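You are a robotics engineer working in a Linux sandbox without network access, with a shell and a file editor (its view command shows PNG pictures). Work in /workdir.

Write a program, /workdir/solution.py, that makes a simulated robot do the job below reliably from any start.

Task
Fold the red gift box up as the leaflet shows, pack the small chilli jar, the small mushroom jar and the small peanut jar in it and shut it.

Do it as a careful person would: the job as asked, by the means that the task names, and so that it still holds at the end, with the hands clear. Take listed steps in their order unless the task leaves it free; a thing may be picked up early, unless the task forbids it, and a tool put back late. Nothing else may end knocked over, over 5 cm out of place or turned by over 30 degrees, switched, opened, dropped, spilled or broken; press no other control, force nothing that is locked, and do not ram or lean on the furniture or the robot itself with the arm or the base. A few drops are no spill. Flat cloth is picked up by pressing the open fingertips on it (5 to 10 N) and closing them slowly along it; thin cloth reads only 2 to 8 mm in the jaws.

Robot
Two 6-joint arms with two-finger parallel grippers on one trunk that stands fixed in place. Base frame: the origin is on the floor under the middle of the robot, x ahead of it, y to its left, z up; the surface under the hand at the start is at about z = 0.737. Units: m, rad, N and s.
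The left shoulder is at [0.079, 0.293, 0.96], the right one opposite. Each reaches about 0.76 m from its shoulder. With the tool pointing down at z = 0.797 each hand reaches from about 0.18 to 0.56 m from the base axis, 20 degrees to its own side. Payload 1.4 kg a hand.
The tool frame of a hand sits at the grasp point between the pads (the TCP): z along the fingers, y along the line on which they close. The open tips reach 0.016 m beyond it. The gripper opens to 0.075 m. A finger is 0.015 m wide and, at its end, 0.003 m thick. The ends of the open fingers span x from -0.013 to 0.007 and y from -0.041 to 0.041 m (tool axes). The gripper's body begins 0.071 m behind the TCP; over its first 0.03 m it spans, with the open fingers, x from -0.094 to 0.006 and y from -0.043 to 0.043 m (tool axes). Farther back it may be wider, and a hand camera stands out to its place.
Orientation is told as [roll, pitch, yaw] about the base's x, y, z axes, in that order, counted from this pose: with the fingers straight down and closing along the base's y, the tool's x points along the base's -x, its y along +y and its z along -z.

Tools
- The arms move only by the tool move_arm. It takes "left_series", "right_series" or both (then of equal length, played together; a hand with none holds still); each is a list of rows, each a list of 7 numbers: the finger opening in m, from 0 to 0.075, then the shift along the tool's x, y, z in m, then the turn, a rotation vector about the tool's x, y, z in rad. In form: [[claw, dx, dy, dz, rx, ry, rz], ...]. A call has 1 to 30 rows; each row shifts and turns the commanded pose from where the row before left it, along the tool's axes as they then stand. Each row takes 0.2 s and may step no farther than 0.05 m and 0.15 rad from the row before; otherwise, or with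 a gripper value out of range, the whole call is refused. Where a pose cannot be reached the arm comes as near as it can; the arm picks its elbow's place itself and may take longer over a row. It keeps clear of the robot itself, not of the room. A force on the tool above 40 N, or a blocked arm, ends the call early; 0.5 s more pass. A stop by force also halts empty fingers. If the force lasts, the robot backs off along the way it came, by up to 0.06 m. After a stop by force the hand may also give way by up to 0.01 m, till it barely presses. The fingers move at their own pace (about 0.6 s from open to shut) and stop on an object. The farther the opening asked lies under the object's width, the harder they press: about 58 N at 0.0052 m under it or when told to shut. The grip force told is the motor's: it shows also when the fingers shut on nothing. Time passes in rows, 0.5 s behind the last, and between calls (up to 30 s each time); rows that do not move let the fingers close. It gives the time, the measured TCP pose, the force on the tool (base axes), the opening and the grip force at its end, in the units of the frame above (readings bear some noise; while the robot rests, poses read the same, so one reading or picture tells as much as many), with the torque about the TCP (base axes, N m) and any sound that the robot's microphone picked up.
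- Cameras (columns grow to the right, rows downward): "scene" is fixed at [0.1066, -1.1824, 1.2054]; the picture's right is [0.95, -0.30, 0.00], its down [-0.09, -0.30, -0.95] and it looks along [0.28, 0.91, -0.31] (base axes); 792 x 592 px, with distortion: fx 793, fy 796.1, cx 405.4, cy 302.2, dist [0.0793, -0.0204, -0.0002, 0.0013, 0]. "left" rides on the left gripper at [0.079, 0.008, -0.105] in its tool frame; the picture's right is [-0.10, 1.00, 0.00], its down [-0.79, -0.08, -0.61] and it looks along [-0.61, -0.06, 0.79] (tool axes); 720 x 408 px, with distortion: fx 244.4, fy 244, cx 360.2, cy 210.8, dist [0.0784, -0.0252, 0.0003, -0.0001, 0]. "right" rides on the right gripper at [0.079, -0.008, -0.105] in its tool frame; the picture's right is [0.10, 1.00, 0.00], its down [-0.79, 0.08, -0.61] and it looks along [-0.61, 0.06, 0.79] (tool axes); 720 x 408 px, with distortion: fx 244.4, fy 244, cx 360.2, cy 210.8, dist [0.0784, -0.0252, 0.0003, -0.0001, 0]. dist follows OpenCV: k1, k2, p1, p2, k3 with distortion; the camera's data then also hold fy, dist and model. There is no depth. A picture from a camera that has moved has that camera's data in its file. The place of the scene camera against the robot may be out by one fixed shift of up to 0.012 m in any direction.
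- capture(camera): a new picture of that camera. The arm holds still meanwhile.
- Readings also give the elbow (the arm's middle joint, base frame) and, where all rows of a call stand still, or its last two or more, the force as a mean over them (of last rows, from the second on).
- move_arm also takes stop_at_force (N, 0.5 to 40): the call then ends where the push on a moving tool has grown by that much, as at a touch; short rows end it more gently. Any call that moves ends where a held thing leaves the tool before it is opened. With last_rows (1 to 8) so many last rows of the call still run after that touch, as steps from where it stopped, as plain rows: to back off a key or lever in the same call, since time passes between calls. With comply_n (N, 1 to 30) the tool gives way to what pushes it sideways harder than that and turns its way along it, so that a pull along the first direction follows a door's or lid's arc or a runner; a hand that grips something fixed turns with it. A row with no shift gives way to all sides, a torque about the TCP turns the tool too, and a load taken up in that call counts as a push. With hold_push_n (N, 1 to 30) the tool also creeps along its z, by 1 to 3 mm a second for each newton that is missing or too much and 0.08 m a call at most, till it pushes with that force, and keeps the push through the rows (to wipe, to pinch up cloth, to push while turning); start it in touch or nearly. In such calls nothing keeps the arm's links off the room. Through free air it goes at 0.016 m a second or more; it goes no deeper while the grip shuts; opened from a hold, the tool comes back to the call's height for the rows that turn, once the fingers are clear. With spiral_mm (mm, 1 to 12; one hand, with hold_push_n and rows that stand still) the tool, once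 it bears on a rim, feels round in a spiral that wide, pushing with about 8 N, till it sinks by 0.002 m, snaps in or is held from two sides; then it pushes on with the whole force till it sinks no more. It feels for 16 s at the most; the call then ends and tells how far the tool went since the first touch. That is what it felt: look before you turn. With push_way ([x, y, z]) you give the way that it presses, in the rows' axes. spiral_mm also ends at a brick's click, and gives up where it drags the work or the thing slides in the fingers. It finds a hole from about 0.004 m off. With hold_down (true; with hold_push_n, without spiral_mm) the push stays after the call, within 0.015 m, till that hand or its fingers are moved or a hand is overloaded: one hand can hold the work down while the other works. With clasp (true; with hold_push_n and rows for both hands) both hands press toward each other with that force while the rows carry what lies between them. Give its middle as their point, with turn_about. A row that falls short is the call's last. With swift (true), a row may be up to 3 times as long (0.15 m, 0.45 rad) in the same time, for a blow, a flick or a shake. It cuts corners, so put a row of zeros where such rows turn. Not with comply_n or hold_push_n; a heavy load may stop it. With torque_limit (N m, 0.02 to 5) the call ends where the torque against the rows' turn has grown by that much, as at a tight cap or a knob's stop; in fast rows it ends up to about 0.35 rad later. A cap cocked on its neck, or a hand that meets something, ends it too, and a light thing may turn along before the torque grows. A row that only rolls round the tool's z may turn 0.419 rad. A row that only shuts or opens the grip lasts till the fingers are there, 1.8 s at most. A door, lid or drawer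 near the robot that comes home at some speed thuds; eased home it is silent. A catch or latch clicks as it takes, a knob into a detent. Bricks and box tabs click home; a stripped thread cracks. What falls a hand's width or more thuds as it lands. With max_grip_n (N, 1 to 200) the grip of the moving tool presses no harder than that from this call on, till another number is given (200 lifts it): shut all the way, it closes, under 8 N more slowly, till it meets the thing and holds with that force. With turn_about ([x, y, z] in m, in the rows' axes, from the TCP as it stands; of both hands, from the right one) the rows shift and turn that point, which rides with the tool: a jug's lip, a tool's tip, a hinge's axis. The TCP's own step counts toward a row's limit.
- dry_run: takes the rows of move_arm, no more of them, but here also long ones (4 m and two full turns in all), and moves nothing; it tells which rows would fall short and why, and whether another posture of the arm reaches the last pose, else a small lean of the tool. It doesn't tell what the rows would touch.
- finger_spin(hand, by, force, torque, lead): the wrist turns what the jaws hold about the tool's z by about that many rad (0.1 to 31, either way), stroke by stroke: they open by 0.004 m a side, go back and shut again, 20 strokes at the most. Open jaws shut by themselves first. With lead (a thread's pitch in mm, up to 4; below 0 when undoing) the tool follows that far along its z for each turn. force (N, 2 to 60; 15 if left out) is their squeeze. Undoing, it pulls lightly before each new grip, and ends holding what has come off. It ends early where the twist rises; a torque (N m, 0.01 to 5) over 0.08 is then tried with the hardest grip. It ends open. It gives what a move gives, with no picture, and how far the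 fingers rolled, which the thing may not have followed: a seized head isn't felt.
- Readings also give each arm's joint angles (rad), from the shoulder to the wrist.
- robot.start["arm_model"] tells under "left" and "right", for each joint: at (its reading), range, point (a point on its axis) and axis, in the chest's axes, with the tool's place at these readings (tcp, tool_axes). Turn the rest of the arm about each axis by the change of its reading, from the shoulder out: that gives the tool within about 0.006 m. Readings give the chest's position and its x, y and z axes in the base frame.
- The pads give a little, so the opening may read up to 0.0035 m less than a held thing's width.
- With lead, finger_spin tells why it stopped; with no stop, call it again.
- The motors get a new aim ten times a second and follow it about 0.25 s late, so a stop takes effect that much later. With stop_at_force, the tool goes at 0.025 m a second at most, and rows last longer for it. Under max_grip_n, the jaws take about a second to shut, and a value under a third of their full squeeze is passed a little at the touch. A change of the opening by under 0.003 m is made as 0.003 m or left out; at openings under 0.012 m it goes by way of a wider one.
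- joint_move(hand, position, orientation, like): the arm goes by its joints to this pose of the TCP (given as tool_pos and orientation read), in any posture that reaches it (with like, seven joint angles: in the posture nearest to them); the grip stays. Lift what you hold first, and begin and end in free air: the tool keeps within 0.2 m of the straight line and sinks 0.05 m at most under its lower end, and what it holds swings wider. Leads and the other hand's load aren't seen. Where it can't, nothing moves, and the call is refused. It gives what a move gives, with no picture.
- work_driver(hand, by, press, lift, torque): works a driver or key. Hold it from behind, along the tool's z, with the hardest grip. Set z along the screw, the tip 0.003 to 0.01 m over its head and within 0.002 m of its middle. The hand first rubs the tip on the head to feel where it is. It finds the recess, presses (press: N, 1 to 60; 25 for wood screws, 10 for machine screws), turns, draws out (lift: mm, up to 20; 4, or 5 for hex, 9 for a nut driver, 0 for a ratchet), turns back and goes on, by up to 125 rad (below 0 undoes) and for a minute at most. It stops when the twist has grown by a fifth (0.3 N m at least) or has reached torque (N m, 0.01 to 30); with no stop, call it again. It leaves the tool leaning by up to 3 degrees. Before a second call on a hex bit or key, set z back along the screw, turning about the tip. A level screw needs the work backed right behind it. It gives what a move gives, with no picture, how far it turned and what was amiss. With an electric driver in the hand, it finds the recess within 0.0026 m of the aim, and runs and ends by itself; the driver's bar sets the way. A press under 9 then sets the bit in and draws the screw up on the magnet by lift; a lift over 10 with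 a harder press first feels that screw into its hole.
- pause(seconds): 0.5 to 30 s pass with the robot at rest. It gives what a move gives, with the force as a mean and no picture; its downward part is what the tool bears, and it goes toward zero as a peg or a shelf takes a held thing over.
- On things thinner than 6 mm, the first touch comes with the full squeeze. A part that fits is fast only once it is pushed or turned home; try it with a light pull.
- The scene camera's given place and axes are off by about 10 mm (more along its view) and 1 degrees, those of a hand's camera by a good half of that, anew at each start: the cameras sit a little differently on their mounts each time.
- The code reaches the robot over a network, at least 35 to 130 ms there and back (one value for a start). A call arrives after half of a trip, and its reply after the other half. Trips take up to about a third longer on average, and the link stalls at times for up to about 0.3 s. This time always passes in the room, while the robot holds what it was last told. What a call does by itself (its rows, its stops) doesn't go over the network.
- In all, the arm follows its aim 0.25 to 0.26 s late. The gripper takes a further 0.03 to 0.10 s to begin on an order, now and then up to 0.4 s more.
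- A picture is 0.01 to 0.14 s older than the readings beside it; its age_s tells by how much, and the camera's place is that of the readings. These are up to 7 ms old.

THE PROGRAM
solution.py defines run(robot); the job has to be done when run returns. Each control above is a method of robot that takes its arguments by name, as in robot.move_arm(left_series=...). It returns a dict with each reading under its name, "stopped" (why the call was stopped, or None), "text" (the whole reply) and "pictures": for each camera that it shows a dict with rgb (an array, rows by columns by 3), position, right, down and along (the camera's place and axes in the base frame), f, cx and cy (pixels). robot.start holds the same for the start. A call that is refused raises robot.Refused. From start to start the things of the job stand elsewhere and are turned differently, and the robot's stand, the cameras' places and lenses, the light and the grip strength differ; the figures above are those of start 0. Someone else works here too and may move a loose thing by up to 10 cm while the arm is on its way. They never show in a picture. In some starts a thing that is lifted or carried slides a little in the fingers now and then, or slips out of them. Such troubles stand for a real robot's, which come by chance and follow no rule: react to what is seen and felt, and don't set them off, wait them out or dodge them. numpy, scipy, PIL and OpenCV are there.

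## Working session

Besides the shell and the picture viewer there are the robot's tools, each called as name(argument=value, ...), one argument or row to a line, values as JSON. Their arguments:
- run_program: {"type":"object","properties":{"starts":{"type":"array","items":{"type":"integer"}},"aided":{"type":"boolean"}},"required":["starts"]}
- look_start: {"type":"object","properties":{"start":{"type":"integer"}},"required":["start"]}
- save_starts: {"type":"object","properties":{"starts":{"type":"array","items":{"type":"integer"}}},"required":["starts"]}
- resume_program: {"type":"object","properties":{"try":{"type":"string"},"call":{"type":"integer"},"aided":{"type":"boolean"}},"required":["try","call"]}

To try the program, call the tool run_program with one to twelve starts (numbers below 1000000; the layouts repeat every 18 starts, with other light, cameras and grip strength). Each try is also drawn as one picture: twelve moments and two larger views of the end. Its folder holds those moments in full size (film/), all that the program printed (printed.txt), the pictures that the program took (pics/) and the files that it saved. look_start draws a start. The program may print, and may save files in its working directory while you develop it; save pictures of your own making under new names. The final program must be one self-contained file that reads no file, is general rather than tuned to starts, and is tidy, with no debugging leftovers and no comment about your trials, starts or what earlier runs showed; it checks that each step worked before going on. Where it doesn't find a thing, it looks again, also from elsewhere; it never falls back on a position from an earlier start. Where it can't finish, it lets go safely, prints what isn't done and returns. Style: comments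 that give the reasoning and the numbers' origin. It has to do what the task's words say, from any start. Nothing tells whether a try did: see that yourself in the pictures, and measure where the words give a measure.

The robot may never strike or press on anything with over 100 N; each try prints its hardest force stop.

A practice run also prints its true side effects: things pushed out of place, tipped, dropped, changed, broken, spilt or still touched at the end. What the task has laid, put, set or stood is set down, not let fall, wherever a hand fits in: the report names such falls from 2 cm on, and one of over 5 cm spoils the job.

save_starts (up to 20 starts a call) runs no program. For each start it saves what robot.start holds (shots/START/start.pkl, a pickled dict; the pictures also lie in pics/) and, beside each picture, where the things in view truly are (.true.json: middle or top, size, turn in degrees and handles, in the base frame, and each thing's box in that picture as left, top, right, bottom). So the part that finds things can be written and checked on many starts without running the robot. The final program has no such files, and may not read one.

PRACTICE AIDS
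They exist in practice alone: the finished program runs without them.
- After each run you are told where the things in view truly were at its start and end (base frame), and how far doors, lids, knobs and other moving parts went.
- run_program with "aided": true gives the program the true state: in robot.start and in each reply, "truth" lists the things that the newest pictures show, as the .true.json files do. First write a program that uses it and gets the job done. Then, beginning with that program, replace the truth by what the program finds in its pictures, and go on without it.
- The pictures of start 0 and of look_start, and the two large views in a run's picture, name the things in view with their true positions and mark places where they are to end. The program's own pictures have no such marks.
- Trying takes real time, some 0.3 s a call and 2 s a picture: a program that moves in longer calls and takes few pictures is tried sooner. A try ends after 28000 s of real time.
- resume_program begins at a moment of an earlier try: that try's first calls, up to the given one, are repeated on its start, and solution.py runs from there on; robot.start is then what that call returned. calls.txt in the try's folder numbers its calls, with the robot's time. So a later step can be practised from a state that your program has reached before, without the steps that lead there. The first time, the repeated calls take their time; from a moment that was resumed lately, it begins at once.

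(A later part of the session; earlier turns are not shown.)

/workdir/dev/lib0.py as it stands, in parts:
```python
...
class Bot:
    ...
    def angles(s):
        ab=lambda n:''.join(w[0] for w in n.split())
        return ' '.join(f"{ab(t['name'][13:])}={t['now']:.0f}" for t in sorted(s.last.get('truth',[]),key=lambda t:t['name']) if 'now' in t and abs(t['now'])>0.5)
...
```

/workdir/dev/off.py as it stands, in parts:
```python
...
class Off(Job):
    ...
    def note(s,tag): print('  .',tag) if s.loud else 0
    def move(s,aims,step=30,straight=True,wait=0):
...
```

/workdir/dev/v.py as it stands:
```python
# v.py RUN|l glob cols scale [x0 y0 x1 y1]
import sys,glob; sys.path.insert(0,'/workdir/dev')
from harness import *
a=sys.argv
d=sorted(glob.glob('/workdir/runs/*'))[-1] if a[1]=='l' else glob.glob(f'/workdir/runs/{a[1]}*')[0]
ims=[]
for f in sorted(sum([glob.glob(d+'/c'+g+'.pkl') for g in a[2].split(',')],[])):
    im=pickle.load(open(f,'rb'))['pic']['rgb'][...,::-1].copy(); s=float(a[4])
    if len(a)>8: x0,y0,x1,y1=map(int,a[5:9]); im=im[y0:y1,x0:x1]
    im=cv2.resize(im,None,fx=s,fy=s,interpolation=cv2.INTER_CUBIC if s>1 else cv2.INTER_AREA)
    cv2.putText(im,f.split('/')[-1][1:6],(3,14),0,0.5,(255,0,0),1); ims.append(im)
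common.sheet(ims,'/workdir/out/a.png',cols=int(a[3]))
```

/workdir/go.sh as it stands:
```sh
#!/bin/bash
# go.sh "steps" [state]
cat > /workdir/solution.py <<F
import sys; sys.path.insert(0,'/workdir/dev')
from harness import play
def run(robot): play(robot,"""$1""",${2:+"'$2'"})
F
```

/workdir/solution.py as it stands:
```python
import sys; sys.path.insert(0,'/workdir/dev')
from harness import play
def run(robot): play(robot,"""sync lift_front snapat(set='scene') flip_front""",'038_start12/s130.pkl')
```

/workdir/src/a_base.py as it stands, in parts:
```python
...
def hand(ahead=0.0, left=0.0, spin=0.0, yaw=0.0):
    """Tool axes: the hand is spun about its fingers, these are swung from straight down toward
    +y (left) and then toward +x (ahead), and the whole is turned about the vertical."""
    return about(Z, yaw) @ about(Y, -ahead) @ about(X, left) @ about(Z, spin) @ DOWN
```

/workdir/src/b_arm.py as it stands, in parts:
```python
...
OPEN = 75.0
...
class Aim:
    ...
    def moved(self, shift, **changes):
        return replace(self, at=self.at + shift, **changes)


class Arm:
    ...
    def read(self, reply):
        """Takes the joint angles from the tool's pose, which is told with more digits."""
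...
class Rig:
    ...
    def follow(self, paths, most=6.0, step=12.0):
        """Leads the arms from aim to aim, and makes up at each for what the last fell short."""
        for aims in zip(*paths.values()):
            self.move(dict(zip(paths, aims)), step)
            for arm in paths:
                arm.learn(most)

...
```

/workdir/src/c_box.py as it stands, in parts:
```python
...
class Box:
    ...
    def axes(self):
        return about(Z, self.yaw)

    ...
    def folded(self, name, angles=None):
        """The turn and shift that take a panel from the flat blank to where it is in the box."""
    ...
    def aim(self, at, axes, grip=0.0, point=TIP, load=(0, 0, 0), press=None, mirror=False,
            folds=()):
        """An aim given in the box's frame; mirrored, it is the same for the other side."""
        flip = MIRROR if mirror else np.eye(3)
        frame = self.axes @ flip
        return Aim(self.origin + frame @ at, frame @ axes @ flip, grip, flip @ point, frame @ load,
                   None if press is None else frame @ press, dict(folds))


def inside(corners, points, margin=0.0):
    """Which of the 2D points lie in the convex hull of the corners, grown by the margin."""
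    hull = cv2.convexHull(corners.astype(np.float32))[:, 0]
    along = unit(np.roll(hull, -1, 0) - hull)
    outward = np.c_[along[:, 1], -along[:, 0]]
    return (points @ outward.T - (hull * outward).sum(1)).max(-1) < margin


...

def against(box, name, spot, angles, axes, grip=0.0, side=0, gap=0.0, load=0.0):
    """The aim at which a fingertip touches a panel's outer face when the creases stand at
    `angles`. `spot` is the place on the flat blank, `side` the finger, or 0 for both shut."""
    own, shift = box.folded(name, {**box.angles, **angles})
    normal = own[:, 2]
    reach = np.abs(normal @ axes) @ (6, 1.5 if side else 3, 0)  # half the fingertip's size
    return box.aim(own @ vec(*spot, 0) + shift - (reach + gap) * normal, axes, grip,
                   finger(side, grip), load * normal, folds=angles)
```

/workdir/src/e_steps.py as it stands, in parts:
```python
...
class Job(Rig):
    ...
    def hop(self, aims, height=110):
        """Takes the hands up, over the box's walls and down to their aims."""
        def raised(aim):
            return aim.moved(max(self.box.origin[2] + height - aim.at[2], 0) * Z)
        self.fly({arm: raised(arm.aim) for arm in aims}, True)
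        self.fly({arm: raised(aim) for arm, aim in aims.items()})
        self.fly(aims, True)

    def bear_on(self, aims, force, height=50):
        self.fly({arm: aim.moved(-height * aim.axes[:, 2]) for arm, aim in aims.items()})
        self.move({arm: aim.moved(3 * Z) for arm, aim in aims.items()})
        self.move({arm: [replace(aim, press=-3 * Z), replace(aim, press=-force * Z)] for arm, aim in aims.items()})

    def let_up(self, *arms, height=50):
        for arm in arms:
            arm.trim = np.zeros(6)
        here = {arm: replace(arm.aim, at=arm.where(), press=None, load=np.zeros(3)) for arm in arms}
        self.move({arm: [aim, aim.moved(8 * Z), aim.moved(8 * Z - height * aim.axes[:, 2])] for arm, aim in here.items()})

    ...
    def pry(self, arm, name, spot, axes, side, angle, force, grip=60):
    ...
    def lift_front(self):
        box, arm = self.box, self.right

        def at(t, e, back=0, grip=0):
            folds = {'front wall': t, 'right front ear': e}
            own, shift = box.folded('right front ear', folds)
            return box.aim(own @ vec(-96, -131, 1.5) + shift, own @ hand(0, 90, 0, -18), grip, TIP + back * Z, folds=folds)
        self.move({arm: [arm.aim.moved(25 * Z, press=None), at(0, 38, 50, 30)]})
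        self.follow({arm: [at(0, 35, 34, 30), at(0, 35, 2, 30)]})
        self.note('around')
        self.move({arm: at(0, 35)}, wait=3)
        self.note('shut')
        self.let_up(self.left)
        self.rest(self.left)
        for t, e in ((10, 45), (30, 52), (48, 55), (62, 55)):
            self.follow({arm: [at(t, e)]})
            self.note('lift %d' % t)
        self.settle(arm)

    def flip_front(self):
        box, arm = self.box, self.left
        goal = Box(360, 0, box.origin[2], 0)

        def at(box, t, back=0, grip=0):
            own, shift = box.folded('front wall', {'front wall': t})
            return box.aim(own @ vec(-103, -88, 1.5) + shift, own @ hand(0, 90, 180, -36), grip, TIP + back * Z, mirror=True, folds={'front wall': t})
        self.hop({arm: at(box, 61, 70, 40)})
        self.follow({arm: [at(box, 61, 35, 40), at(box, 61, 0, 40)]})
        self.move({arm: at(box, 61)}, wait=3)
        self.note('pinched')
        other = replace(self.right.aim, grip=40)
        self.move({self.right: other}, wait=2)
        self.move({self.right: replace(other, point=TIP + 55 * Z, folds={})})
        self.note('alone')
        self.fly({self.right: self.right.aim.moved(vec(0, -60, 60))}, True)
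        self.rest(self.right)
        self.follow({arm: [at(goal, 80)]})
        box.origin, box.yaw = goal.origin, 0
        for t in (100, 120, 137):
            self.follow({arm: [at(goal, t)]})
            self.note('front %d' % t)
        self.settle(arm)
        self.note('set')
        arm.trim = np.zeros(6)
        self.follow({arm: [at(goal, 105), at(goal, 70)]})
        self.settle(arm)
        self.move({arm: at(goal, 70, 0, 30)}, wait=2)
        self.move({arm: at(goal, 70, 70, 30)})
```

```bash
cd /workdir && sed -i 's/hand(0, 90, 0, -18)/hand(0, 90, 0, -20)/; s/((10, 45), (30, 52), (48, 55), (62, 55))/((10, 45), (34, 48), (58, 48))/; s/at(box, 61/at(box, 58/g; s/replace(self.right.aim, grip=40)/replace(self.right.aim, grip=30)/; s/point=TIP + 55 \* Z, folds={})})/point=TIP + 38 * Z, folds={})})/' src/e_steps.py; python3 dev/off.py "_pry_front set(rfe=27) lift_front flip_front" bw=65 X=417
```

```text
lift_front:160 {'fw': 0, 'rfe': 38} R:plat/cam=9
lift_front:161 {'fw': 0, 'rfe': 35} R:plat/cam=11
lift_front:161 {'fw': 0, 'rfe': 35} R:plat/cam=18
flip_front:185  L:fw/f23=-3 L:lfe/f33=-7 R:rfe/f-7=-2
flip_front:187  R:J/4=1
flip_front:189 {'fw': 80} L:fw/f21=-2 L:lfe/f31=-5
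flip_front:192 {'fw': 137} L:llw/rail=5
```

resume_program(
  try="038_start12",
  call=130,
  aided=true,
)

```text
start 12: the program ran to its end; ended at 178 s after 2 calls; force stops 0; side effects: giftbox is still touched; picture: runs/042_start12/film.png
truly, at the start (base frame, m): red gift box middle [0.41, 0.004, 0.737], turned -94.0 degrees; small chilli jar middle [0.498, 0.3, 0.755], turned -107.0 degrees; red gift box inside top [0.413, 0.003, 0.738], turned -94.0 degrees; small mushroom jar middle [0.661, 0.23, 0.755], turned -100.0 degrees; small peanut jar middle [0.446, -0.357, 0.755], turned 10.0 degrees; red gift box right front ear middle [0.309, -0.118, 0.737], turned to -0.0 degrees (shut 90.0, open 0.0); red gift box left front ear middle [0.325, 0.137, 0.737], turned to -0.0 degrees (shut 90.0, open 0.0); red gift box front wall middle [0.316, 0.01, 0.737], turned to 0.0 degrees (shut 90.0, open 0.0); red gift box right outer wall middle [0.401, -0.132, 0.737], turned to 0.0 degrees (shut 90.0, open 0.0); red gift box left outer wall middle [0.418, 0.139, 0.737], turned to 0.0 degrees (shut 90.0, open 0.0); red gift box left wall top middle [0.421, 0.175, 0.737], turned to 0.0 degrees (shut 90.0, open 0.0); red gift box right wall top middle [0.399, -0.168, 0.737], turned to 0.0 degrees (shut 90.0, open 0.0); red gift box left inner wall middle [0.423, 0.21, 0.737], turned to 0.0 degrees (shut 90.0, open 0.0); red gift box right inner wall middle [0.396, -0.203, 0.737], turned to 0.0 degrees (shut 90.0, open 0.0); red gift box right back ear middle [0.494, -0.129, 0.737], turned to 0.0 degrees (shut 90.0, open 0.0); red gift box left back ear middle [0.51, 0.125, 0.737], turned to 0.0 degrees (shut 90.0, open 0.0)
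truly, at the end (base frame, m): red gift box middle [0.417, 0.0, 0.737], turned -90.0 degrees; small chilli jar middle [0.498, 0.3, 0.755], turned -107.0 degrees; red gift box inside top [0.421, 0.0, 0.738], turned -90.0 degrees; small mushroom jar middle [0.661, 0.23, 0.755], turned -100.0 degrees; small peanut jar middle [0.446, -0.357, 0.755], turned 10.0 degrees; red gift box right front ear middle [0.325, -0.125, 0.749], turned to 26.6 degrees (shut 90.0, open 0.0); red gift box left outer wall middle [0.416, 0.136, 0.737], turned to 0.0 degrees (shut 90.0, open 0.0); red gift box left front ear middle [0.323, 0.127, 0.737], turned to 1.1 degrees (shut 90.0, open 0.0); red gift box left wall top middle [0.415, 0.172, 0.737], turned to -0.1 degrees (shut 90.0, open 0.0); red gift box front wall middle [0.323, -0.001, 0.737], turned to 0.0 degrees (shut 90.0, open 0.0); red gift box left back ear middle [0.491, 0.128, 0.765], turned to -1.2 degrees (shut 90.0, open 0.0); red gift box back wall middle [0.492, 0.001, 0.767], turned to 65.0 degrees (shut 90.0, open 0.0); red gift box right wall top middle [0.418, -0.172, 0.737], turned to -0.1 degrees (shut 90.0, open 0.0); red gift box right outer wall middle [0.418, -0.136, 0.737], turned to 0.0 degrees (shut 90.0, open 0.0); red gift box right inner wall middle [0.418, -0.207, 0.737], turned to 0.1 degrees (shut 90.0, open 0.0); red gift box left inner wall middle [0.415, 0.207, 0.737], turned to 0.1 degrees (shut 90.0, open 0.0)
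truly, parts that move: red gift box right front ear turns from 90 (shut) to 0 (open) degrees: -0 at the start, -0 to 58.7 on the way, 26.6 at the end; red gift box left front ear turns from 90 (shut) to 0 (open) degrees: -0 at the start, -0 to 1.1 on the way, 1.1 at the end; red gift box front wall turns from 90 (shut) to 0 (open) degrees: 0 at the start, 0 to 0 on the way, 0 at the end; red gift box right outer wall turns from 90 (shut) to 0 (open) degrees: 0 at the start, 0 to 0 on the way, 0 at the end; red gift box left outer wall turns from 90 (shut) to 0 (open) degrees: 0 at the start, 0 to 0 on the way, 0 at the end; red gift box left wall top turns from 90 (shut) to 0 (open) degrees: 0 at the start, -0.1 to 0 on the way, -0.1 at the end; red gift box right wall top turns from 90 (shut) to 0 (open) degrees: 0 at the start, -0.1 to 0 on the way, -0.1 at the end; red gift box left inner wall turns from 90 (shut) to 0 (open) degrees: 0 at the start, 0 to 0.1 on the way, 0.1 at the end
^^^^^^^^^^^^^^^^^^^^^^^^^^^^^^^^^^^^^^^^^^^^^^^^^^^^^^^^^^^^^^^^^^^^^^^^^^^^^^^^^^^
  File "<string>", line 1, in <module>
  File "/workdir/src/e_steps.py", line 160, in lift_front
    self.move({arm: [arm.aim.moved(25 * Z, press=None), at(0, 38, 50, 30)]})
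    ~~~~~~~~~^^^^^^^^^^^^^^^^^^^^^^^^^^^^^^^^^^^^^^^^^^^^^^^^^^^^^^^^^^^^^^^
  File "/workdir/src/b_arm.py", line 221, in move
    self.play(rows)
    ~~~~~~~~~^^^^^^
  File "/workdir/src/b_arm.py", line 237, in play
    raise Failed('a move ended early: ' + why)
a_base.Failed: a move ended early: right hand out of reach, approached as far as the arm can: row 11 (row 11: the arm would meet the robot's body; short by 0.006 m and 0.07 rad)

131 fail Le(0,2,1)F(-0,-1,-31) Re(0,0,0)F(0,0,0) bw=65 rfe=27 rlw=13
```

```bash
cd /workdir && sed -i 's/hand(0, 90, 0, -20)/hand(0, 90, 0, back \/ 4 - 20)/' src/e_steps.py; python3 dev/off.py "_pry_front set(rfe=27) lift_front flip_front" bw=65 X=417
```

```text
flip_front:185  L:fw/f23=-3 L:lfe/f33=-7 R:rfe/f-7=-2
flip_front:187  R:J/4=1
flip_front:189 {'fw': 80} L:fw/f21=-2 L:lfe/f31=-5
flip_front:192 {'fw': 137} L:llw/rail=5
```

resume_program(
  try="038_start12",
  call=130,
  aided=true,
)

```text
start 12: the program ran to its end; ended at 235 s after 39 calls; force stops 0; side effects: none; picture: runs/043_start12/film.png
truly, at the start (base frame, m): red gift box middle [0.41, 0.004, 0.737], turned -94.0 degrees; small chilli jar middle [0.498, 0.3, 0.755], turned -107.0 degrees; red gift box inside top [0.413, 0.003, 0.738], turned -94.0 degrees; small mushroom jar middle [0.661, 0.23, 0.755], turned -100.0 degrees; small peanut jar middle [0.446, -0.357, 0.755], turned 10.0 degrees; red gift box right front ear middle [0.309, -0.118, 0.737], turned to -0.0 degrees (shut 90.0, open 0.0); red gift box left front ear middle [0.325, 0.137, 0.737], turned to -0.0 degrees (shut 90.0, open 0.0); red gift box front wall middle [0.316, 0.01, 0.737], turned to 0.0 degrees (shut 90.0, open 0.0); red gift box right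 outer wall middle [0.401, -0.132, 0.737], turned to 0.0 degrees (shut 90.0, open 0.0); red gift box left outer wall middle [0.418, 0.139, 0.737], turned to 0.0 degrees (shut 90.0, open 0.0); red gift box left wall top middle [0.421, 0.175, 0.737], turned to 0.0 degrees (shut 90.0, open 0.0); red gift box right wall top middle [0.399, -0.168, 0.737], turned to 0.0 degrees (shut 90.0, open 0.0); red gift box left inner wall middle [0.423, 0.21, 0.737], turned to 0.0 degrees (shut 90.0, open 0.0); red gift box right inner wall middle [0.396, -0.203, 0.737], turned to 0.0 degrees (shut 90.0, open 0.0); red gift box right back ear middle [0.494, -0.129, 0.737], turned to 0.0 degrees (shut 90.0, open 0.0); red gift box left back ear middle [0.51, 0.125, 0.737], turned to 0.0 degrees (shut 90.0, open 0.0)
truly, at the end (base frame, m): red gift box middle [0.368, 0.001, 0.737], turned -89.0 degrees; red gift box inside top [0.372, 0.001, 0.738], turned -89.0 degrees; small mushroom jar middle [0.661, 0.23, 0.755], turned -100.0 degrees; small peanut jar middle [0.446, -0.357, 0.755], turned 10.0 degrees; red gift box left front ear middle [0.293, 0.128, 0.766], turned to -1.1 degrees (shut 90.0, open 0.0); red gift box left wall top middle [0.365, 0.173, 0.737], turned to 0.3 degrees (shut 90.0, open 0.0); red gift box left outer wall middle [0.366, 0.137, 0.737], turned to 0.2 degrees (shut 90.0, open 0.0); red gift box left inner wall middle [0.365, 0.209, 0.738], turned to 0.2 degrees (shut 90.0, open 0.0); red gift box front wall middle [0.295, 0.0, 0.767], turned to 68.9 degrees (shut 90.0, open 0.0); red gift box left back ear middle [0.442, 0.13, 0.764], turned to -1.2 degrees (shut 90.0, open 0.0); red gift box right inner wall middle [0.37, -0.206, 0.739], turned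 to 1.2 degrees (shut 90.0, open 0.0); red gift box right front ear middle [0.3, -0.127, 0.767], turned to 8.3 degrees (shut 90.0, open 0.0); red gift box right wall top middle [0.37, -0.17, 0.737], turned to 1.2 degrees (shut 90.0, open 0.0); red gift box right lid wing middle [0.482, -0.113, 0.852], turned to 13.3 degrees (shut 90.0, open 0.0); red gift box left lid wing middle [0.484, 0.119, 0.849], turned to 0.0 degrees (shut 90.0, open 0.0); red gift box right outer wall middle [0.369, -0.135, 0.737], turned to 0.3 degrees (shut 90.0, open 0.0)
truly, parts that move: red gift box right front ear turns from 90 (shut) to 0 (open) degrees: -0 at the start, -3.3 to 47.5 on the way, 8.3 at the end; red gift box left front ear turns from 90 (shut) to 0 (open) degrees: -0 at the start, -4.1 to 1.1 on the way, -1.1 at the end; red gift box front wall turns from 90 (shut) to 0 (open) degrees: 0 at the start, 0 to 137.3 on the way, 68.9 at the end; red gift box right outer wall turns from 90 (shut) to 0 (open) degrees: 0 at the start, 0 to 0.5 on the way, 0.3 at the end; red gift box left outer wall turns from 90 (shut) to 0 (open) degrees: 0 at the start, 0 to 1.7 on the way, 0.2 at the end; red gift box left wall top turns from 90 (shut) to 0 (open) degrees: 0 at the start, -0.1 to 0.3 on the way, 0.3 at the end; red gift box right wall top turns from 90 (shut) to 0 (open) degrees: 0 at the start, -0.1 to 5.7 on the way, 1.2 at the end; red gift box left inner wall turns from 90 (shut) to 0 (open) degrees: 0 at the start, 0 to 0.2 on the way, 0.2 at the end
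133 around Le(0,2,1)F(-0,-1,-31) Re(-1,1,1)F(0,2,-1) rfe=27
134 shut Re(-1,-1,1)F(1,4,-3) rfe=35
137 lift 10 Le(-0,0,-3)F(-0,-0,2) Re(3,3,1)F(-0,-0,-1) fw=8 rfe=44 box(4,5,0,0,0)
138 lift 34 Re(7,2,6)F(-1,-0,-1) fw=28 rfe=47 box(6,7,0,2,3)
139 lift 58 Re(1,3,4)F(-1,-1,-1) fw=56 box(-2,6,0,1,1)
143 == lift_front t=40 Le(-0,0,-3)F(-0,-0,2) Re(-1,0,1)F(-1,0,-4) fw=58 bw=64 rfe=46 rlw=13 box(-4,4,0,1,0)
149 pinched Le(-1,0,-2)F(1,-2,-2) box(-3,2,0,0,0)
151 alone Re(-8,-9,-12)F(-1,0,-0) fw=56 rfe=27 box(-1,1,0,0,1)
155 front 100 Le(0,-2,4)F(-2,2,1) Re(1,0,-2)F(-0,-0,0) fw=96 box(0,-2,0,-0,3)
156 front 120 Le(-2,-6,13)F(-2,2,-2) fw=115 low=2 rwt=6 riw=4 box(0,-6,2,1,6)
157 front 137 Le(-5,-0,3)F(-2,2,-0) fw=136 lfe=-2 rfe=-1 rwt=1 riw=1 box(-5,-0,0,-1,2)
161 set lfe=-4 rfe=-3 box(-2,1,0,-1,0)
169 == flip_front t=130 Le(-1,0,-0)F(0,0,1) Re(1,0,-2)F(-0,-0,0) fw=69 bw=63 lfe=-1 rfe=8 rlw=13
```

```bash
cd /workdir
cat >> src/e_steps.py <<'E'

    def fold_ears(self, arm):
        box, mirror = self.box, arm.side > 0
        other = self.right if mirror else self.left
        hold = box.aim((0, 165, 3), hand(0, -35, -90), OPEN, mirror=mirror)
        self.hop({other: hold.moved(-30 * hold.axes[:, 2])})
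        self.bear_on({other: hold}, 28, 30)
        for wall, way in (('front', -1), ('back', 1)):
            rest = box.angles[wall + ' wall']

            def at(e, gap=0, out=44):
                folds = {f'right {wall} ear': e, wall + ' wall': rest + (0 if gap else 11 * cos(e))}
                return against(box, f'right {wall} ear', (way * 87, -99.8 - out), folds, hand(0, 51, 90), gap=gap, load=0 if gap else 1.4, mirror=mirror)
            e0 = box.angles[f'{arm.name} {wall} ear']
            if wall == 'front':
                self.hop({arm: at(e0, 22, 70)})
            else:
                self.move({arm: [at(45, 22, 95), at(e0, 22, 75)]})
            self.move({arm: at(e0, 22)})
            for e in (30, 60, 90, 120, 150):
                self.follow({arm: [at(e)]}, 3)
                self.note('ear %d' % e)
            arm.trim = np.zeros(6)
            self.move({arm: [at(120, 1), at(90, 2), at(70, 15)]}, 20)
        self.let_up(other, height=20)
E
python3 - <<'E'
s=open('/workdir/src/c_box.py').read()
s=s.replace("""gap=0.0, load=0.0):""","""gap=0.0, load=0.0, mirror=False):""")
s=s.replace("""box.folded(name, {**box.angles, **angles})""","""box.folded(name, {**swapped(box.angles, mirror), **angles})""")
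s=s.replace("load * normal, folds=angles)","load * normal, mirror=mirror, folds=angles)")
s=s.replace("dict(folds))","swapped(dict(folds), mirror))")
s=s.replace('''def inside(''','''def swapped(angles, mirror=True):
    """The same angles for the creases on the other side."""
    other = {'left': 'right', 'right': 'left'} if mirror else {}
    return {' '.join(other.get(word, word) for word in name.split()): angle
            for name, angle in angles.items()}


def inside(''',1)
open('/workdir/src/c_box.py','w').write(s)
E
python3 dev/off.py "fold_ears(R) fold_ears(L)" bw=63 fw=69 X=360 rlw=13; ./go.sh "sync fold_ears(R) sync fold_ears(L) rest snap('scene')" 043_start12/s169.pkl
```

```text
fold_ears:207  L:lwt/f+-2=0 L:low/f+-2=0 L:liw/f+2=3
fold_ears:207  L:low/f-1=-2 L:lwt/f-1=-2
fold_ears:219 {'rfe': 0, 'fw': 69} R:rfe/f24=4
fold_ears:221 {'rfe': 30, 'fw': 79} R:rfe/f20=-5
fold_ears:221 {'rfe': 60, 'fw': 74} R:rfe/f19=-4
fold_ears:221 {'rfe': 150, 'fw': 59} R:rfe/f0=-2
fold_ears:224 {'rfe': 70, 'fw': 69} R:rfe/f-1=-0
fold_ears:219 {'rbe': 0, 'bw': 63} R:rlw/f69=-9
fold_ears:221 {'rbe': 30, 'bw': 73} R:rlw/f67=-11 R:rbe/f22=-6
fold_ears:221 {'rbe': 60, 'bw': 68} R:rbe/f21=-5 R:rlw/rail=4
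fold_ears:221 {'rbe': 150, 'bw': 53} R:rlw/rail=-1 R:rbe/f2=-1
fold_ears:224 {'rbe': 70, 'bw': 63} R:rbe/f-1=-0 R:rlw/rail=5
fold_ears:225  L:liw/f-5=2
fold_ears:207  R:row/f--2=0 R:rwt/f+-1=-0 R:riw/f-2=3
fold_ears:207  R:row/f+1=-2 R:rwt/f+1=-2
fold_ears:219 {'lfe': 0, 'fw': 69} L:lfe/f24=4
fold_ears:221 {'lfe': 30, 'fw': 79} L:lfe/f20=-5
fold_ears:221 {'lfe': 60, 'fw': 74} L:lfe/f19=-4
fold_ears:221 {'lfe': 150, 'fw': 59} L:lfe/f2=-2
fold_ears:224 {'lfe': 70, 'fw': 69} L:lfe/f1=-1
fold_ears:219 {'lbe': 0, 'bw': 63} L:llw/f60=-7
fold_ears:221 {'lbe': 30, 'bw': 73} L:llw/f58=-3 L:lbe/f23=-6
fold_ears:221 {'lbe': 60, 'bw': 68} L:lbe/f20=-5
fold_ears:221 {'lbe': 150, 'bw': 53} L:lbe/f1=-2
fold_ears:224 {'lbe': 70, 'bw': 63} L:lbe/f0=-1
fold_ears:225  R:riw/f+5=2
```

```bash
cd /workdir && python3 - <<'E'
s=open('/workdir/src/e_steps.py').read()
s=s.replace("""                return against(box, f'right {wall} ear', (way * 87, -99.8 - out), folds, hand(0, 51, 90),""","""                low = np.interp(e, (20, 80), (way > 0, 0))
                return against(box, f'right {wall} ear', (way * 87, -99.8 - out), folds, hand(0, 51 + 11 * low, 90 - 55 * low, np.interp(e, (90, 150), (0, -6 * way))),""")
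open('/workdir/src/e_steps.py','w').write(s)
E
python3 dev/off.py "fold_ears(R)" bw=63 fw=69 X=360 rlw=13 | grep rbe
```

```text
fold_ears:222 {'rbe': 60, 'bw': 68} R:rlw/f65=-4
fold_ears:222 {'rbe': 150, 'bw': 53} R:rbe/f2=-1
fold_ears:225 {'rbe': 70, 'bw': 63} R:rbe/f-1=-0
```

resume_program(
  try="043_start12",
  call=169,
  aided=true,
)

```text
start 12: the program ran to its end; ended at 311 s after 52 calls; force stops 0; side effects: none; picture: runs/044_start12/film.png
truly, at the start (base frame, m): red gift box middle [0.41, 0.004, 0.737], turned -94.0 degrees; small chilli jar middle [0.498, 0.3, 0.755], turned -107.0 degrees; red gift box inside top [0.413, 0.003, 0.738], turned -94.0 degrees; small mushroom jar middle [0.661, 0.23, 0.755], turned -100.0 degrees; small peanut jar middle [0.446, -0.357, 0.755], turned 10.0 degrees; red gift box right front ear middle [0.309, -0.118, 0.737], turned to -0.0 degrees (shut 90.0, open 0.0); red gift box left front ear middle [0.325, 0.137, 0.737], turned to -0.0 degrees (shut 90.0, open 0.0); red gift box front wall middle [0.316, 0.01, 0.737], turned to 0.0 degrees (shut 90.0, open 0.0); red gift box right outer wall middle [0.401, -0.132, 0.737], turned to 0.0 degrees (shut 90.0, open 0.0); red gift box left outer wall middle [0.418, 0.139, 0.737], turned to 0.0 degrees (shut 90.0, open 0.0); red gift box left wall top middle [0.421, 0.175, 0.737], turned to 0.0 degrees (shut 90.0, open 0.0); red gift box right wall top middle [0.399, -0.168, 0.737], turned to 0.0 degrees (shut 90.0, open 0.0); red gift box left inner wall middle [0.423, 0.21, 0.737], turned to 0.0 degrees (shut 90.0, open 0.0); red gift box right inner wall middle [0.396, -0.203, 0.737], turned to 0.0 degrees (shut 90.0, open 0.0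); red gift box right back ear middle [0.494, -0.129, 0.737], turned to 0.0 degrees (shut 90.0, open 0.0); red gift box left back ear middle [0.51, 0.125, 0.737], turned to 0.0 degrees (shut 90.0, open 0.0)
truly, at the end (base frame, m): red gift box middle [0.368, 0.002, 0.737], turned -89.0 degrees; red gift box inside top [0.372, 0.002, 0.738], turned -89.0 degrees; small mushroom jar middle [0.661, 0.23, 0.755], turned -100.0 degrees; small peanut jar middle [0.446, -0.357, 0.755], turned 10.0 degrees; red gift box right inner wall middle [0.371, -0.205, 0.738], turned to 1.1 degrees (shut 90.0, open 0.0); red gift box left inner wall middle [0.365, 0.209, 0.737], turned to 0.2 degrees (shut 90.0, open 0.0); red gift box right wall top middle [0.37, -0.17, 0.737], turned to 0.7 degrees (shut 90.0, open 0.0); red gift box right front ear middle [0.319, -0.104, 0.776], turned to 76.8 degrees (shut 90.0, open 0.0); red gift box left wall top middle [0.366, 0.174, 0.737], turned to -0.1 degrees (shut 90.0, open 0.0); red gift box left front ear middle [0.317, 0.107, 0.776], turned to 77.8 degrees (shut 90.0, open 0.0); red gift box right outer wall middle [0.37, -0.134, 0.737], turned to -0.0 degrees (shut 90.0, open 0.0); red gift box left outer wall middle [0.366, 0.138, 0.737], turned to 0.0 degrees (shut 90.0, open 0.0); red gift box right back ear middle [0.428, -0.104, 0.778], turned to 75.1 degrees (shut 90.0, open 0.0); red gift box left back ear middle [0.425, 0.11, 0.778], turned to 76.1 degrees (shut 90.0, open 0.0); red gift box right lid wing middle [0.498, -0.111, 0.843], turned to 20.2 degrees (shut 90.0, open 0.0); red gift box left lid wing middle [0.502, 0.12, 0.839], turned to 0.0 degrees (shut 90.0, open 0.0)
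truly, parts that move: red gift box right front ear turns from 90 (shut) to 0 (open) degrees: -0 at the start, -3.3 to 151.6 on the way, 76.8 at the end; red gift box left front ear turns from 90 (shut) to 0 (open) degrees: -0 at the start, -4.1 to 153.8 on the way, 77.8 at the end; red gift box front wall turns from 90 (shut) to 0 (open) degrees: 0 at the start, 0 to 137.3 on the way, 65.3 at the end; red gift box right outer wall turns from 90 (shut) to 0 (open) degrees: 0 at the start, 0 to 2.9 on the way, -0 at the end; red gift box left outer wall turns from 90 (shut) to 0 (open) degrees: 0 at the start, -0.1 to 2 on the way, 0 at the end; red gift box left wall top turns from 90 (shut) to 0 (open) degrees: 0 at the start, -0.1 to 0.5 on the way, -0.1 at the end; red gift box right wall top turns from 90 (shut) to 0 (open) degrees: 0 at the start, -0.1 to 5.7 on the way, 0.7 at the end; red gift box left inner wall turns from 90 (shut) to 0 (open) degrees: 0 at the start, 0 to 0.3 on the way, 0.2 at the end
180 ear 30 Le(-2,1,0)F(0,-1,-29) Re(7,1,3)F(-0,1,-1) fw=80 lfe=-1 rfe=38 box(0,0,0,0,1)
181 ear 60 Re(-3,-0,-2)F(0,1,-1) rfe=56
182 ear 90 Re(-3,-0,-3)F(-0,1,-0) fw=78 low=-0 rfe=90
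183 ear 120 Re(-2,0,-0)F(-1,1,-0) fw=69 rfe=123
184 ear 150 Re(0,-1,-1)F(-1,1,-1) fw=66 rfe=152
188 ear 30 Re(2,3,-0)F(-2,-0,-0) bw=68 rfe=77 rbe=28
189 ear 60 Re(5,-3,2)F(-1,3,-2) bw=73 low=2 rbe=46 box(0,0,1,0,3)
190 ear 90 Re(-4,1,-3)F(-0,1,-0) bw=67 lbe=-1 low=-0 rbe=92 rlw=20 box(0,-0,0,0,0)
191 ear 120 Re(2,-2,-0)F(-0,1,-1) bw=60 rbe=119
192 ear 150 Re(1,-2,2)F(1,1,-1) bw=55 rbe=148
194 == fold_ears(R) t=44 Le(-2,1,-2)F(-0,0,2) Re(1,0,-1)F(-0,-0,1) fw=66 bw=55 rfe=77 rbe=75 rlw=20
205 ear 30 Le(-1,-3,2)F(1,1,2) Re(0,3,0)F(-0,-0,-28) fw=92 lfe=16 row=2 box(-0,-0,1,0,2)
206 ear 60 Le(-4,2,-2)F(1,-1,0) fw=90 lfe=41
207 ear 90 Le(-1,2,-2)F(1,-2,-1) fw=80 lfe=86 row=-0 box(-0,-0,0,0,0)
208 ear 120 Le(2,-1,2)F(-0,-1,-1) fw=69 lfe=121
209 ear 150 Le(-1,1,1)F(-1,-2,-2) fw=65 lfe=154
213 ear 30 Le(1,-2,0)F(-2,-0,0) lfe=78 lbe=24 row=2 box(0,0,0,0,2)
214 ear 60 Le(1,1,-0)F(-1,-2,-1) bw=70 lbe=47
215 ear 90 Le(-1,1,-1)F(0,-2,-0) lbe=88 row=-0 box(0,0,0,0,0)
216 ear 120 Le(-0,-1,2)F(1,-1,-0) bw=57 lbe=122
217 ear 150 Le(-0,3,-0)F(1,-1,-1) bw=54 lbe=150
219 == fold_ears(L) t=91 Le(-1,0,-2)F(0,0,1) Re(-0,-0,-4)F(-0,-1,2) fw=65 bw=54 lfe=78 lbe=76 rfe=77 rbe=75 rlw=20
220 == rest t=93 Le(-1,1,-2)F(-0,-0,2) Re(0,2,-2)F(-0,-0,1) fw=65 bw=54 lfe=78 lbe=76 rfe=77 rbe=75 rlw=20
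```

```bash
cd /workdir; python3 dev/v.py l '*scene*' 1 2 200 150 560 450
```

```text
(no output)
```

View /workdir/out/a.png

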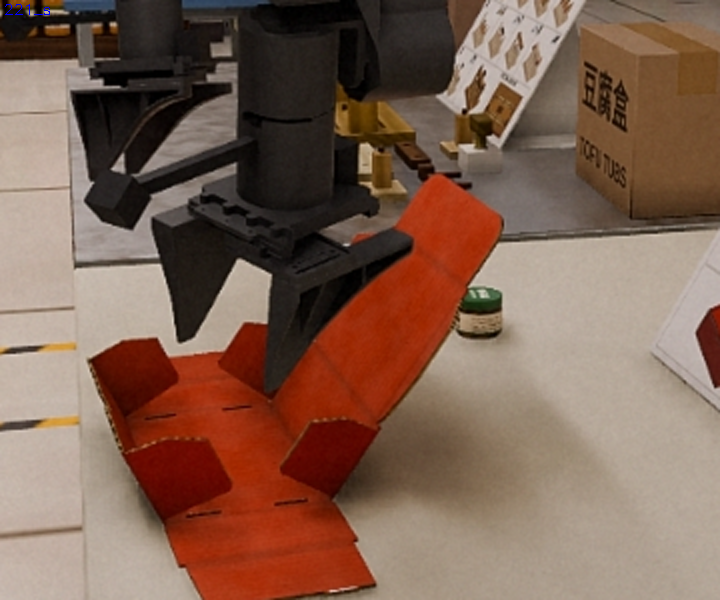

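```bash
cd /workdir && cat >> src/e_steps.py <<'E'

    def draw_walls(self):
        box, arm = self.box, self.left

        def at(x, z, grip, force=0):
            return box.aim((x, 110, z), hand(0, -47, 90), grip, vec(-30, 0, -12), press=-force * Z if force else None)
        x0 = (box.angles['front wall'] - box.angles['back wall']) * 0.6
        self.hop({arm: at(x0, 90, OPEN)})
        self.follow({arm: [at(x0, 80, OPEN)]})
        self.follow({arm: [at(x0, 72, OPEN, 7)]})
        self.note('on')
        for share in (0.25, 0.5, 0.75, 1):
            self.follow({arm: [at(x0 * (1 - share), 72 - 18 * share ** 1.5, OPEN - 63 * share, 7 + 6 * share)]})
            self.note('drawn')

    def pry_side(self, arm):
        self.pry(arm, 'right inner wall', (0, -238.7), hand(0, 9, -2.5), -1, 70, 4)
E
./go.sh "sync draw_walls snap('scene','left') sync pry_side(R) snap('scene')" 044_start12/s220.pkl;  python3 dev/off.py "draw_walls" bw=54 fw=65 X=360 rlw=13 fe=77 be=76
```

```text
draw_walls:236  L:lbe/f-31=-2
draw_walls:239  L:lbe/f-33=-5
draw_walls:239  L:lfe/f+32=-2
```

resume_program(
  try="044_start12",
  call=220,
  aided=true,
)

```text
start 12: the program ran to its end; ended at 341 s after 24 calls; force stops 0; side effects: giftbox left front ear is still touched; giftbox left back ear is still touched; picture: runs/045_start12/film.png
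truly, at the start (base frame, m): red gift box middle [0.41, 0.004, 0.737], turned -94.0 degrees; small chilli jar middle [0.498, 0.3, 0.755], turned -107.0 degrees; red gift box inside top [0.413, 0.003, 0.738], turned -94.0 degrees; small mushroom jar middle [0.661, 0.23, 0.755], turned -100.0 degrees; small peanut jar middle [0.446, -0.357, 0.755], turned 10.0 degrees; red gift box right front ear middle [0.309, -0.118, 0.737], turned to -0.0 degrees (shut 90.0, open 0.0); red gift box left front ear middle [0.325, 0.137, 0.737], turned to -0.0 degrees (shut 90.0, open 0.0); red gift box front wall middle [0.316, 0.01, 0.737], turned to 0.0 degrees (shut 90.0, open 0.0); red gift box right outer wall middle [0.401, -0.132, 0.737], turned to 0.0 degrees (shut 90.0, open 0.0); red gift box left outer wall middle [0.418, 0.139, 0.737], turned to 0.0 degrees (shut 90.0, open 0.0); red gift box left wall top middle [0.421, 0.175, 0.737], turned to 0.0 degrees (shut 90.0, open 0.0); red gift box right wall top middle [0.399, -0.168, 0.737], turned to 0.0 degrees (shut 90.0, open 0.0); red gift box left inner wall middle [0.423, 0.21, 0.737], turned to 0.0 degrees (shut 90.0, open 0.0); red gift box right inner wall middle [0.396, -0.203, 0.737], turned to 0.0 degrees (shut 90.0, open 0.0); red gift box right back ear middle [0.494, -0.129, 0.737], turned to 0.0 degrees (shut 90.0, open 0.0); red gift box left back ear middle [0.51, 0.125, 0.737], turned to 0.0 degrees (shut 90.0, open 0.0)
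truly, at the end (base frame, m): red gift box middle [0.374, 0.003, 0.737], turned -88.0 degrees; small chilli jar middle [0.501, 0.304, 0.755], turned -106.0 degrees; red gift box inside top [0.378, 0.003, 0.738], turned -88.0 degrees; small mushroom jar middle [0.661, 0.23, 0.755], turned -100.0 degrees; small peanut jar middle [0.446, -0.357, 0.755], turned 10.0 degrees; red gift box right inner wall middle [0.38, -0.203, 0.746], turned to 2.2 degrees (shut 90.0, open 0.0); red gift box left front ear middle [0.334, 0.106, 0.77], turned to 80.6 degrees (shut 90.0, open 0.0); red gift box left back ear middle [0.409, 0.109, 0.771], turned to 79.6 degrees (shut 90.0, open 0.0); red gift box right wall top middle [0.379, -0.169, 0.738], turned to 12.0 degrees (shut 90.0, open 0.0); red gift box left outer wall middle [0.369, 0.139, 0.737], turned to 0.8 degrees (shut 90.0, open 0.0); red gift box right outer wall middle [0.378, -0.133, 0.737], turned to -0.2 degrees (shut 90.0, open 0.0); red gift box left lid wing middle [0.447, 0.122, 0.862], turned to 0.0 degrees (shut 90.0, open 0.0); red gift box front wall middle [0.31, 0.001, 0.769], turned to 86.1 degrees (shut 90.0, open 0.0); red gift box left wall top middle [0.368, 0.175, 0.738], turned to -0.1 degrees (shut 90.0, open 0.0); red gift box right front ear middle [0.34, -0.105, 0.77], turned to 76.7 degrees (shut 90.0, open 0.0); red gift box back wall middle [0.439, 0.005, 0.769], turned to 83.1 degrees (shut 90.0, open 0.0)
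truly, parts that move: red gift box right front ear turns from 90 (shut) to 0 (open) degrees: -0 at the start, -0 to 151.6 on the way, 76.7 at the end; red gift box left front ear turns from 90 (shut) to 0 (open) degrees: -0 at the start, -1.1 to 153.8 on the way, 80.6 at the end; red gift box front wall turns from 90 (shut) to 0 (open) degrees: 0 at the start, 0 to 91.9 on the way, 86.1 at the end; red gift box right outer wall turns from 90 (shut) to 0 (open) degrees: 0 at the start, -0.2 to 9.4 on the way, -0.2 at the end; red gift box left outer wall turns from 90 (shut) to 0 (open) degrees: 0 at the start, -0.1 to 2 on the way, 0.8 at the end; red gift box left wall top turns from 90 (shut) to 0 (open) degrees: 0 at the start, -0.1 to 0.5 on the way, -0.1 at the end; red gift box right wall top turns from 90 (shut) to 0 (open) degrees: 0 at the start, 0 to 29.9 on the way, 12 at the end; red gift box left inner wall turns from 90 (shut) to 0 (open) degrees: 0 at the start, 0 to 0.3 on the way, 0.2 at the end
225 on Le(2,2,1)F(0,-2,-7) Re(1,2,-2)F(-0,-0,1) box(0,0,0,0,2)
226 drawn Le(-5,0,-1)F(1,-2,-10) bw=67 box(3,-1,0,0,0)
227 drawn Le(-2,1,-0)F(1,-3,-10) fw=73 bw=72
228 drawn Le(1,0,1)F(1,-3,-12) fw=80 bw=77
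229 drawn Le(3,1,2)F(1,-3,-13) fw=86 bw=84
229 == draw_walls t=13 Le(3,1,2)F(1,-3,-13) Re(1,2,-2)F(-0,-0,1) fw=86 bw=84 lfe=78 lbe=77 rfe=77 rbe=75 rlw=20
238 down Re(2,-0,0)F(-0,0,-3) box(-0,-0,0,-0,0)
239 push Re(2,-2,0)F(-0,4,-3)
240 pry 7 Re(0,-1,-0)F(-0,4,1) row=3
241 pry 18 Re(0,-2,0)F(-0,5,1) row=5 rwt=5 riw=4
242 pry 70 Re(-1,-12,-2)F(0,5,-1) lfe=82 lbe=80 low=2 row=9 rwt=30 riw=14 box(2,2,0,1,2)
243 == pry_side(R) t=42 Le(3,-0,2)F(1,-2,-13) Re(2,-1,-1)F(-0,0,-0) fw=86 bw=83 lfe=81 lbe=80 rfe=77 rbe=75 row=-0 rwt=12 riw=2 rlw=20 box(2,2,0,1,0)
```

```bash
cd /workdir && python3 - <<'E'
s=open('/workdir/src/e_steps.py').read()
i=s.index("    def draw_walls(self):")
s=s[:i]+'''    def draw_walls(self, shares=(0, 0.25, 0.45)):
        box, arm = self.box, self.left

        def at(x, z, grip, force=0):
            return box.aim((x, 110, z), hand(0, -47, 90), grip, vec(-30, 0, -12), press=-force * Z if force else None)
        x0 = (box.angles['front wall'] - box.angles['back wall']) * 0.6
        if shares[0] == 0:
            self.hop({arm: at(x0, 90, OPEN)})
            self.follow({arm: [at(x0, 80, OPEN)]})
        for share in shares:
            self.follow({arm: [at(x0 * max(1 - 4 * share, 0), 72 - 20 * share ** 1.5, OPEN * (1 - share), 8 + 6 * share ** 0.5)]}, 3)
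            self.note('drawn')

    def pry_side(self, arm):
        self.pry(arm, 'right wall top', (0, -238.7), hand(0, 9, -2.5), -1, 68, 4)

    def raise_side(self, arm):
        box, mirror = self.box, arm.side > 0

        def at(outer, top, r, lean, grip=0, gap=0):
            folds = {'right outer wall': outer, 'right wall top': top, 'right inner wall': 8}
            return against(box, 'right inner wall', (-22, -175.1 - r), folds, hand(12, lean), grip, 1, gap, 0 if gap else 1.3, mirror)
        low = box.aim((-22, -250, 6), hand(12, 52), mirror=mirror)
        self.move({arm: [replace(arm.aim, at=low.at + 70 * Z), low.moved(50 * Z), low]})
        for aim in (at(0, 0, 42, 52), at(15, 24, 38, 50), at(40, 25, 34, 40), at(65, 28, 30, 30, 34), at(88, 35, 28, 25, 34)):
            self.follow({arm: [aim]}, 3)
            self.note('raise')

    def roll_side(self, arm):
        box, mirror = self.box, arm.side > 0

        def at(top, inner, lean, grip, load):
            folds = {'right outer wall': 90, 'right wall top': top, 'right inner wall': inner}
            return against(box, 'right inner wall', (-22, -203), folds, hand(12, lean), grip, 1, 0, load, mirror)
        for aim in (at(60, 12, 25, 35, 3), at(85, 14, 25, 34, 3.5), at(90, 35, 17, 27, 3), at(90, 60, 10, 19, 0), at(90, 85, 2, 12, 0), at(90, 90, 0, 0, 0).moved(5 * arm.side * Y)):
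            self.follow({arm: [aim]}, 4)
            self.note('roll')
        self.move({arm: arm.aim}, wait=2)
'''
open('/workdir/src/e_steps.py','w').write(s)
E
./go.sh "sync draw_walls sync pry_side(R) raise_side(R) draw_walls((.7,.85,1)) snapat(roll='right') roll_side(R) snap('scene')" 044_start12/s220.pkl;  python3 dev/off.py "_draw_walls set(fw=72,bw=72) _pry_side(R) set(rwt=18,riw=3) raise_side(R) _draw_walls((1,)) set(fw=89,bw=89,rfe=90,rbe=90) roll_side(R)" bw=54 fw=65 X=360 rlw=20 fe=77 be=76
```

```text
raise_side:251  L:lfe/f+29=-1 L:lbe/f-29=-1
raise_side:253 {'row': 0, 'rwt': 0, 'riw': 8} R:riw/f25=-4
raise_side:253 {'row': 15, 'rwt': 24, 'riw': 8} R:riw/f28=-7
raise_side:253 {'row': 40, 'rwt': 25, 'riw': 8} R:riw/f24=-5
raise_side:253 {'row': 65, 'rwt': 28, 'riw': 8} R:riw/f+25=-6
roll_side:263 {'row': 90, 'rwt': 60, 'riw': 12} L:lfe/f30=-2 L:lbe/f30=-2 R:rlw/f-68=-12
roll_side:263 {'row': 90, 'rwt': 85, 'riw': 14} R:row/f-3=-3 R:rlw/rail=-11
roll_side:263 {'row': 90, 'rwt': 90, 'riw': 35} R:rfe/f-1=-2 R:row/f-9=-4 R:rwt/f-15=-1 R:f/j5=0
roll_side:263 {'row': 90, 'rwt': 90, 'riw': 60} R:f/j5=-9 R:rfe/f-3=-3 R:rwt/f-20=-3 R:riw/f+-1=-0 R:rlw/rail=-10
roll_side:263 {'row': 90, 'rwt': 90, 'riw': 85} R:f/j5=-10 R:rfe/f-0=-1 R:rwt/f-22=-2 R:riw/f+-1=-1 R:rlw/rail=-8
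roll_side:263 {'row': 90, 'rwt': 90, 'riw': 90} R:f/j5=-9 R:row/f16=-5 R:rwt/f24=-5 R:riw/f24=-5 R:rlw/rail=-6
```

```bash
cd /workdir && sed -i 's/hand(12, lean)/hand(22, lean)/g; s/hand(12, 52)/hand(22, 52)/' src/e_steps.py; python3 dev/off.py "_draw_walls set(fw=72,bw=72) _pry_side(R) set(rwt=18,riw=3) raise_side(R) _draw_walls((1,)) set(fw=89,bw=89,rfe=90,rbe=90) roll_side(R)" bw=54 fw=65 X=360 rlw=20 fe=77 be=76 | cut -c1-130
```

```text
raise_side:251  L:lfe/f+29=-1 L:lbe/f-29=-1
raise_side:253 {'row': 0, 'rwt': 0, 'riw': 8} R:riw/f24=-5
raise_side:253 {'row': 15, 'rwt': 24, 'riw': 8} R:riw/f29=-7
raise_side:253 {'row': 40, 'rwt': 25, 'riw': 8} R:riw/f23=-5
raise_side:253 {'row': 65, 'rwt': 28, 'riw': 8} R:riw/f+25=-6
roll_side:263 {'row': 90, 'rwt': 60, 'riw': 12} L:lfe/f30=-2 L:lbe/f30=-2 R:rlw/f-67=-4
roll_side:263 {'row': 90, 'rwt': 85, 'riw': 14} R:row/f-4=-3
roll_side:263 {'row': 90, 'rwt': 90, 'riw': 35} R:rfe/f-3=-3 R:row/f-9=-4 R:rwt/f-13=-3 R:rlw/f-70=-2
roll_side:263 {'row': 90, 'rwt': 90, 'riw': 60} R:row/f-14=-5 R:rwt/f-19=-4 R:riw/f+0=-0 R:rlw/rail=2
roll_side:263 {'row': 90, 'rwt': 90, 'riw': 85} R:rfe/f-1=-1 R:row/f-8=-4 R:rwt/f-20=-3 R:riw/f+-1=-1 R:rlw/rail=5
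roll_side:263 {'row': 90, 'rwt': 90, 'riw': 90} R:row/f16=-5 R:rwt/f22=-5 R:riw/f22=-5
```

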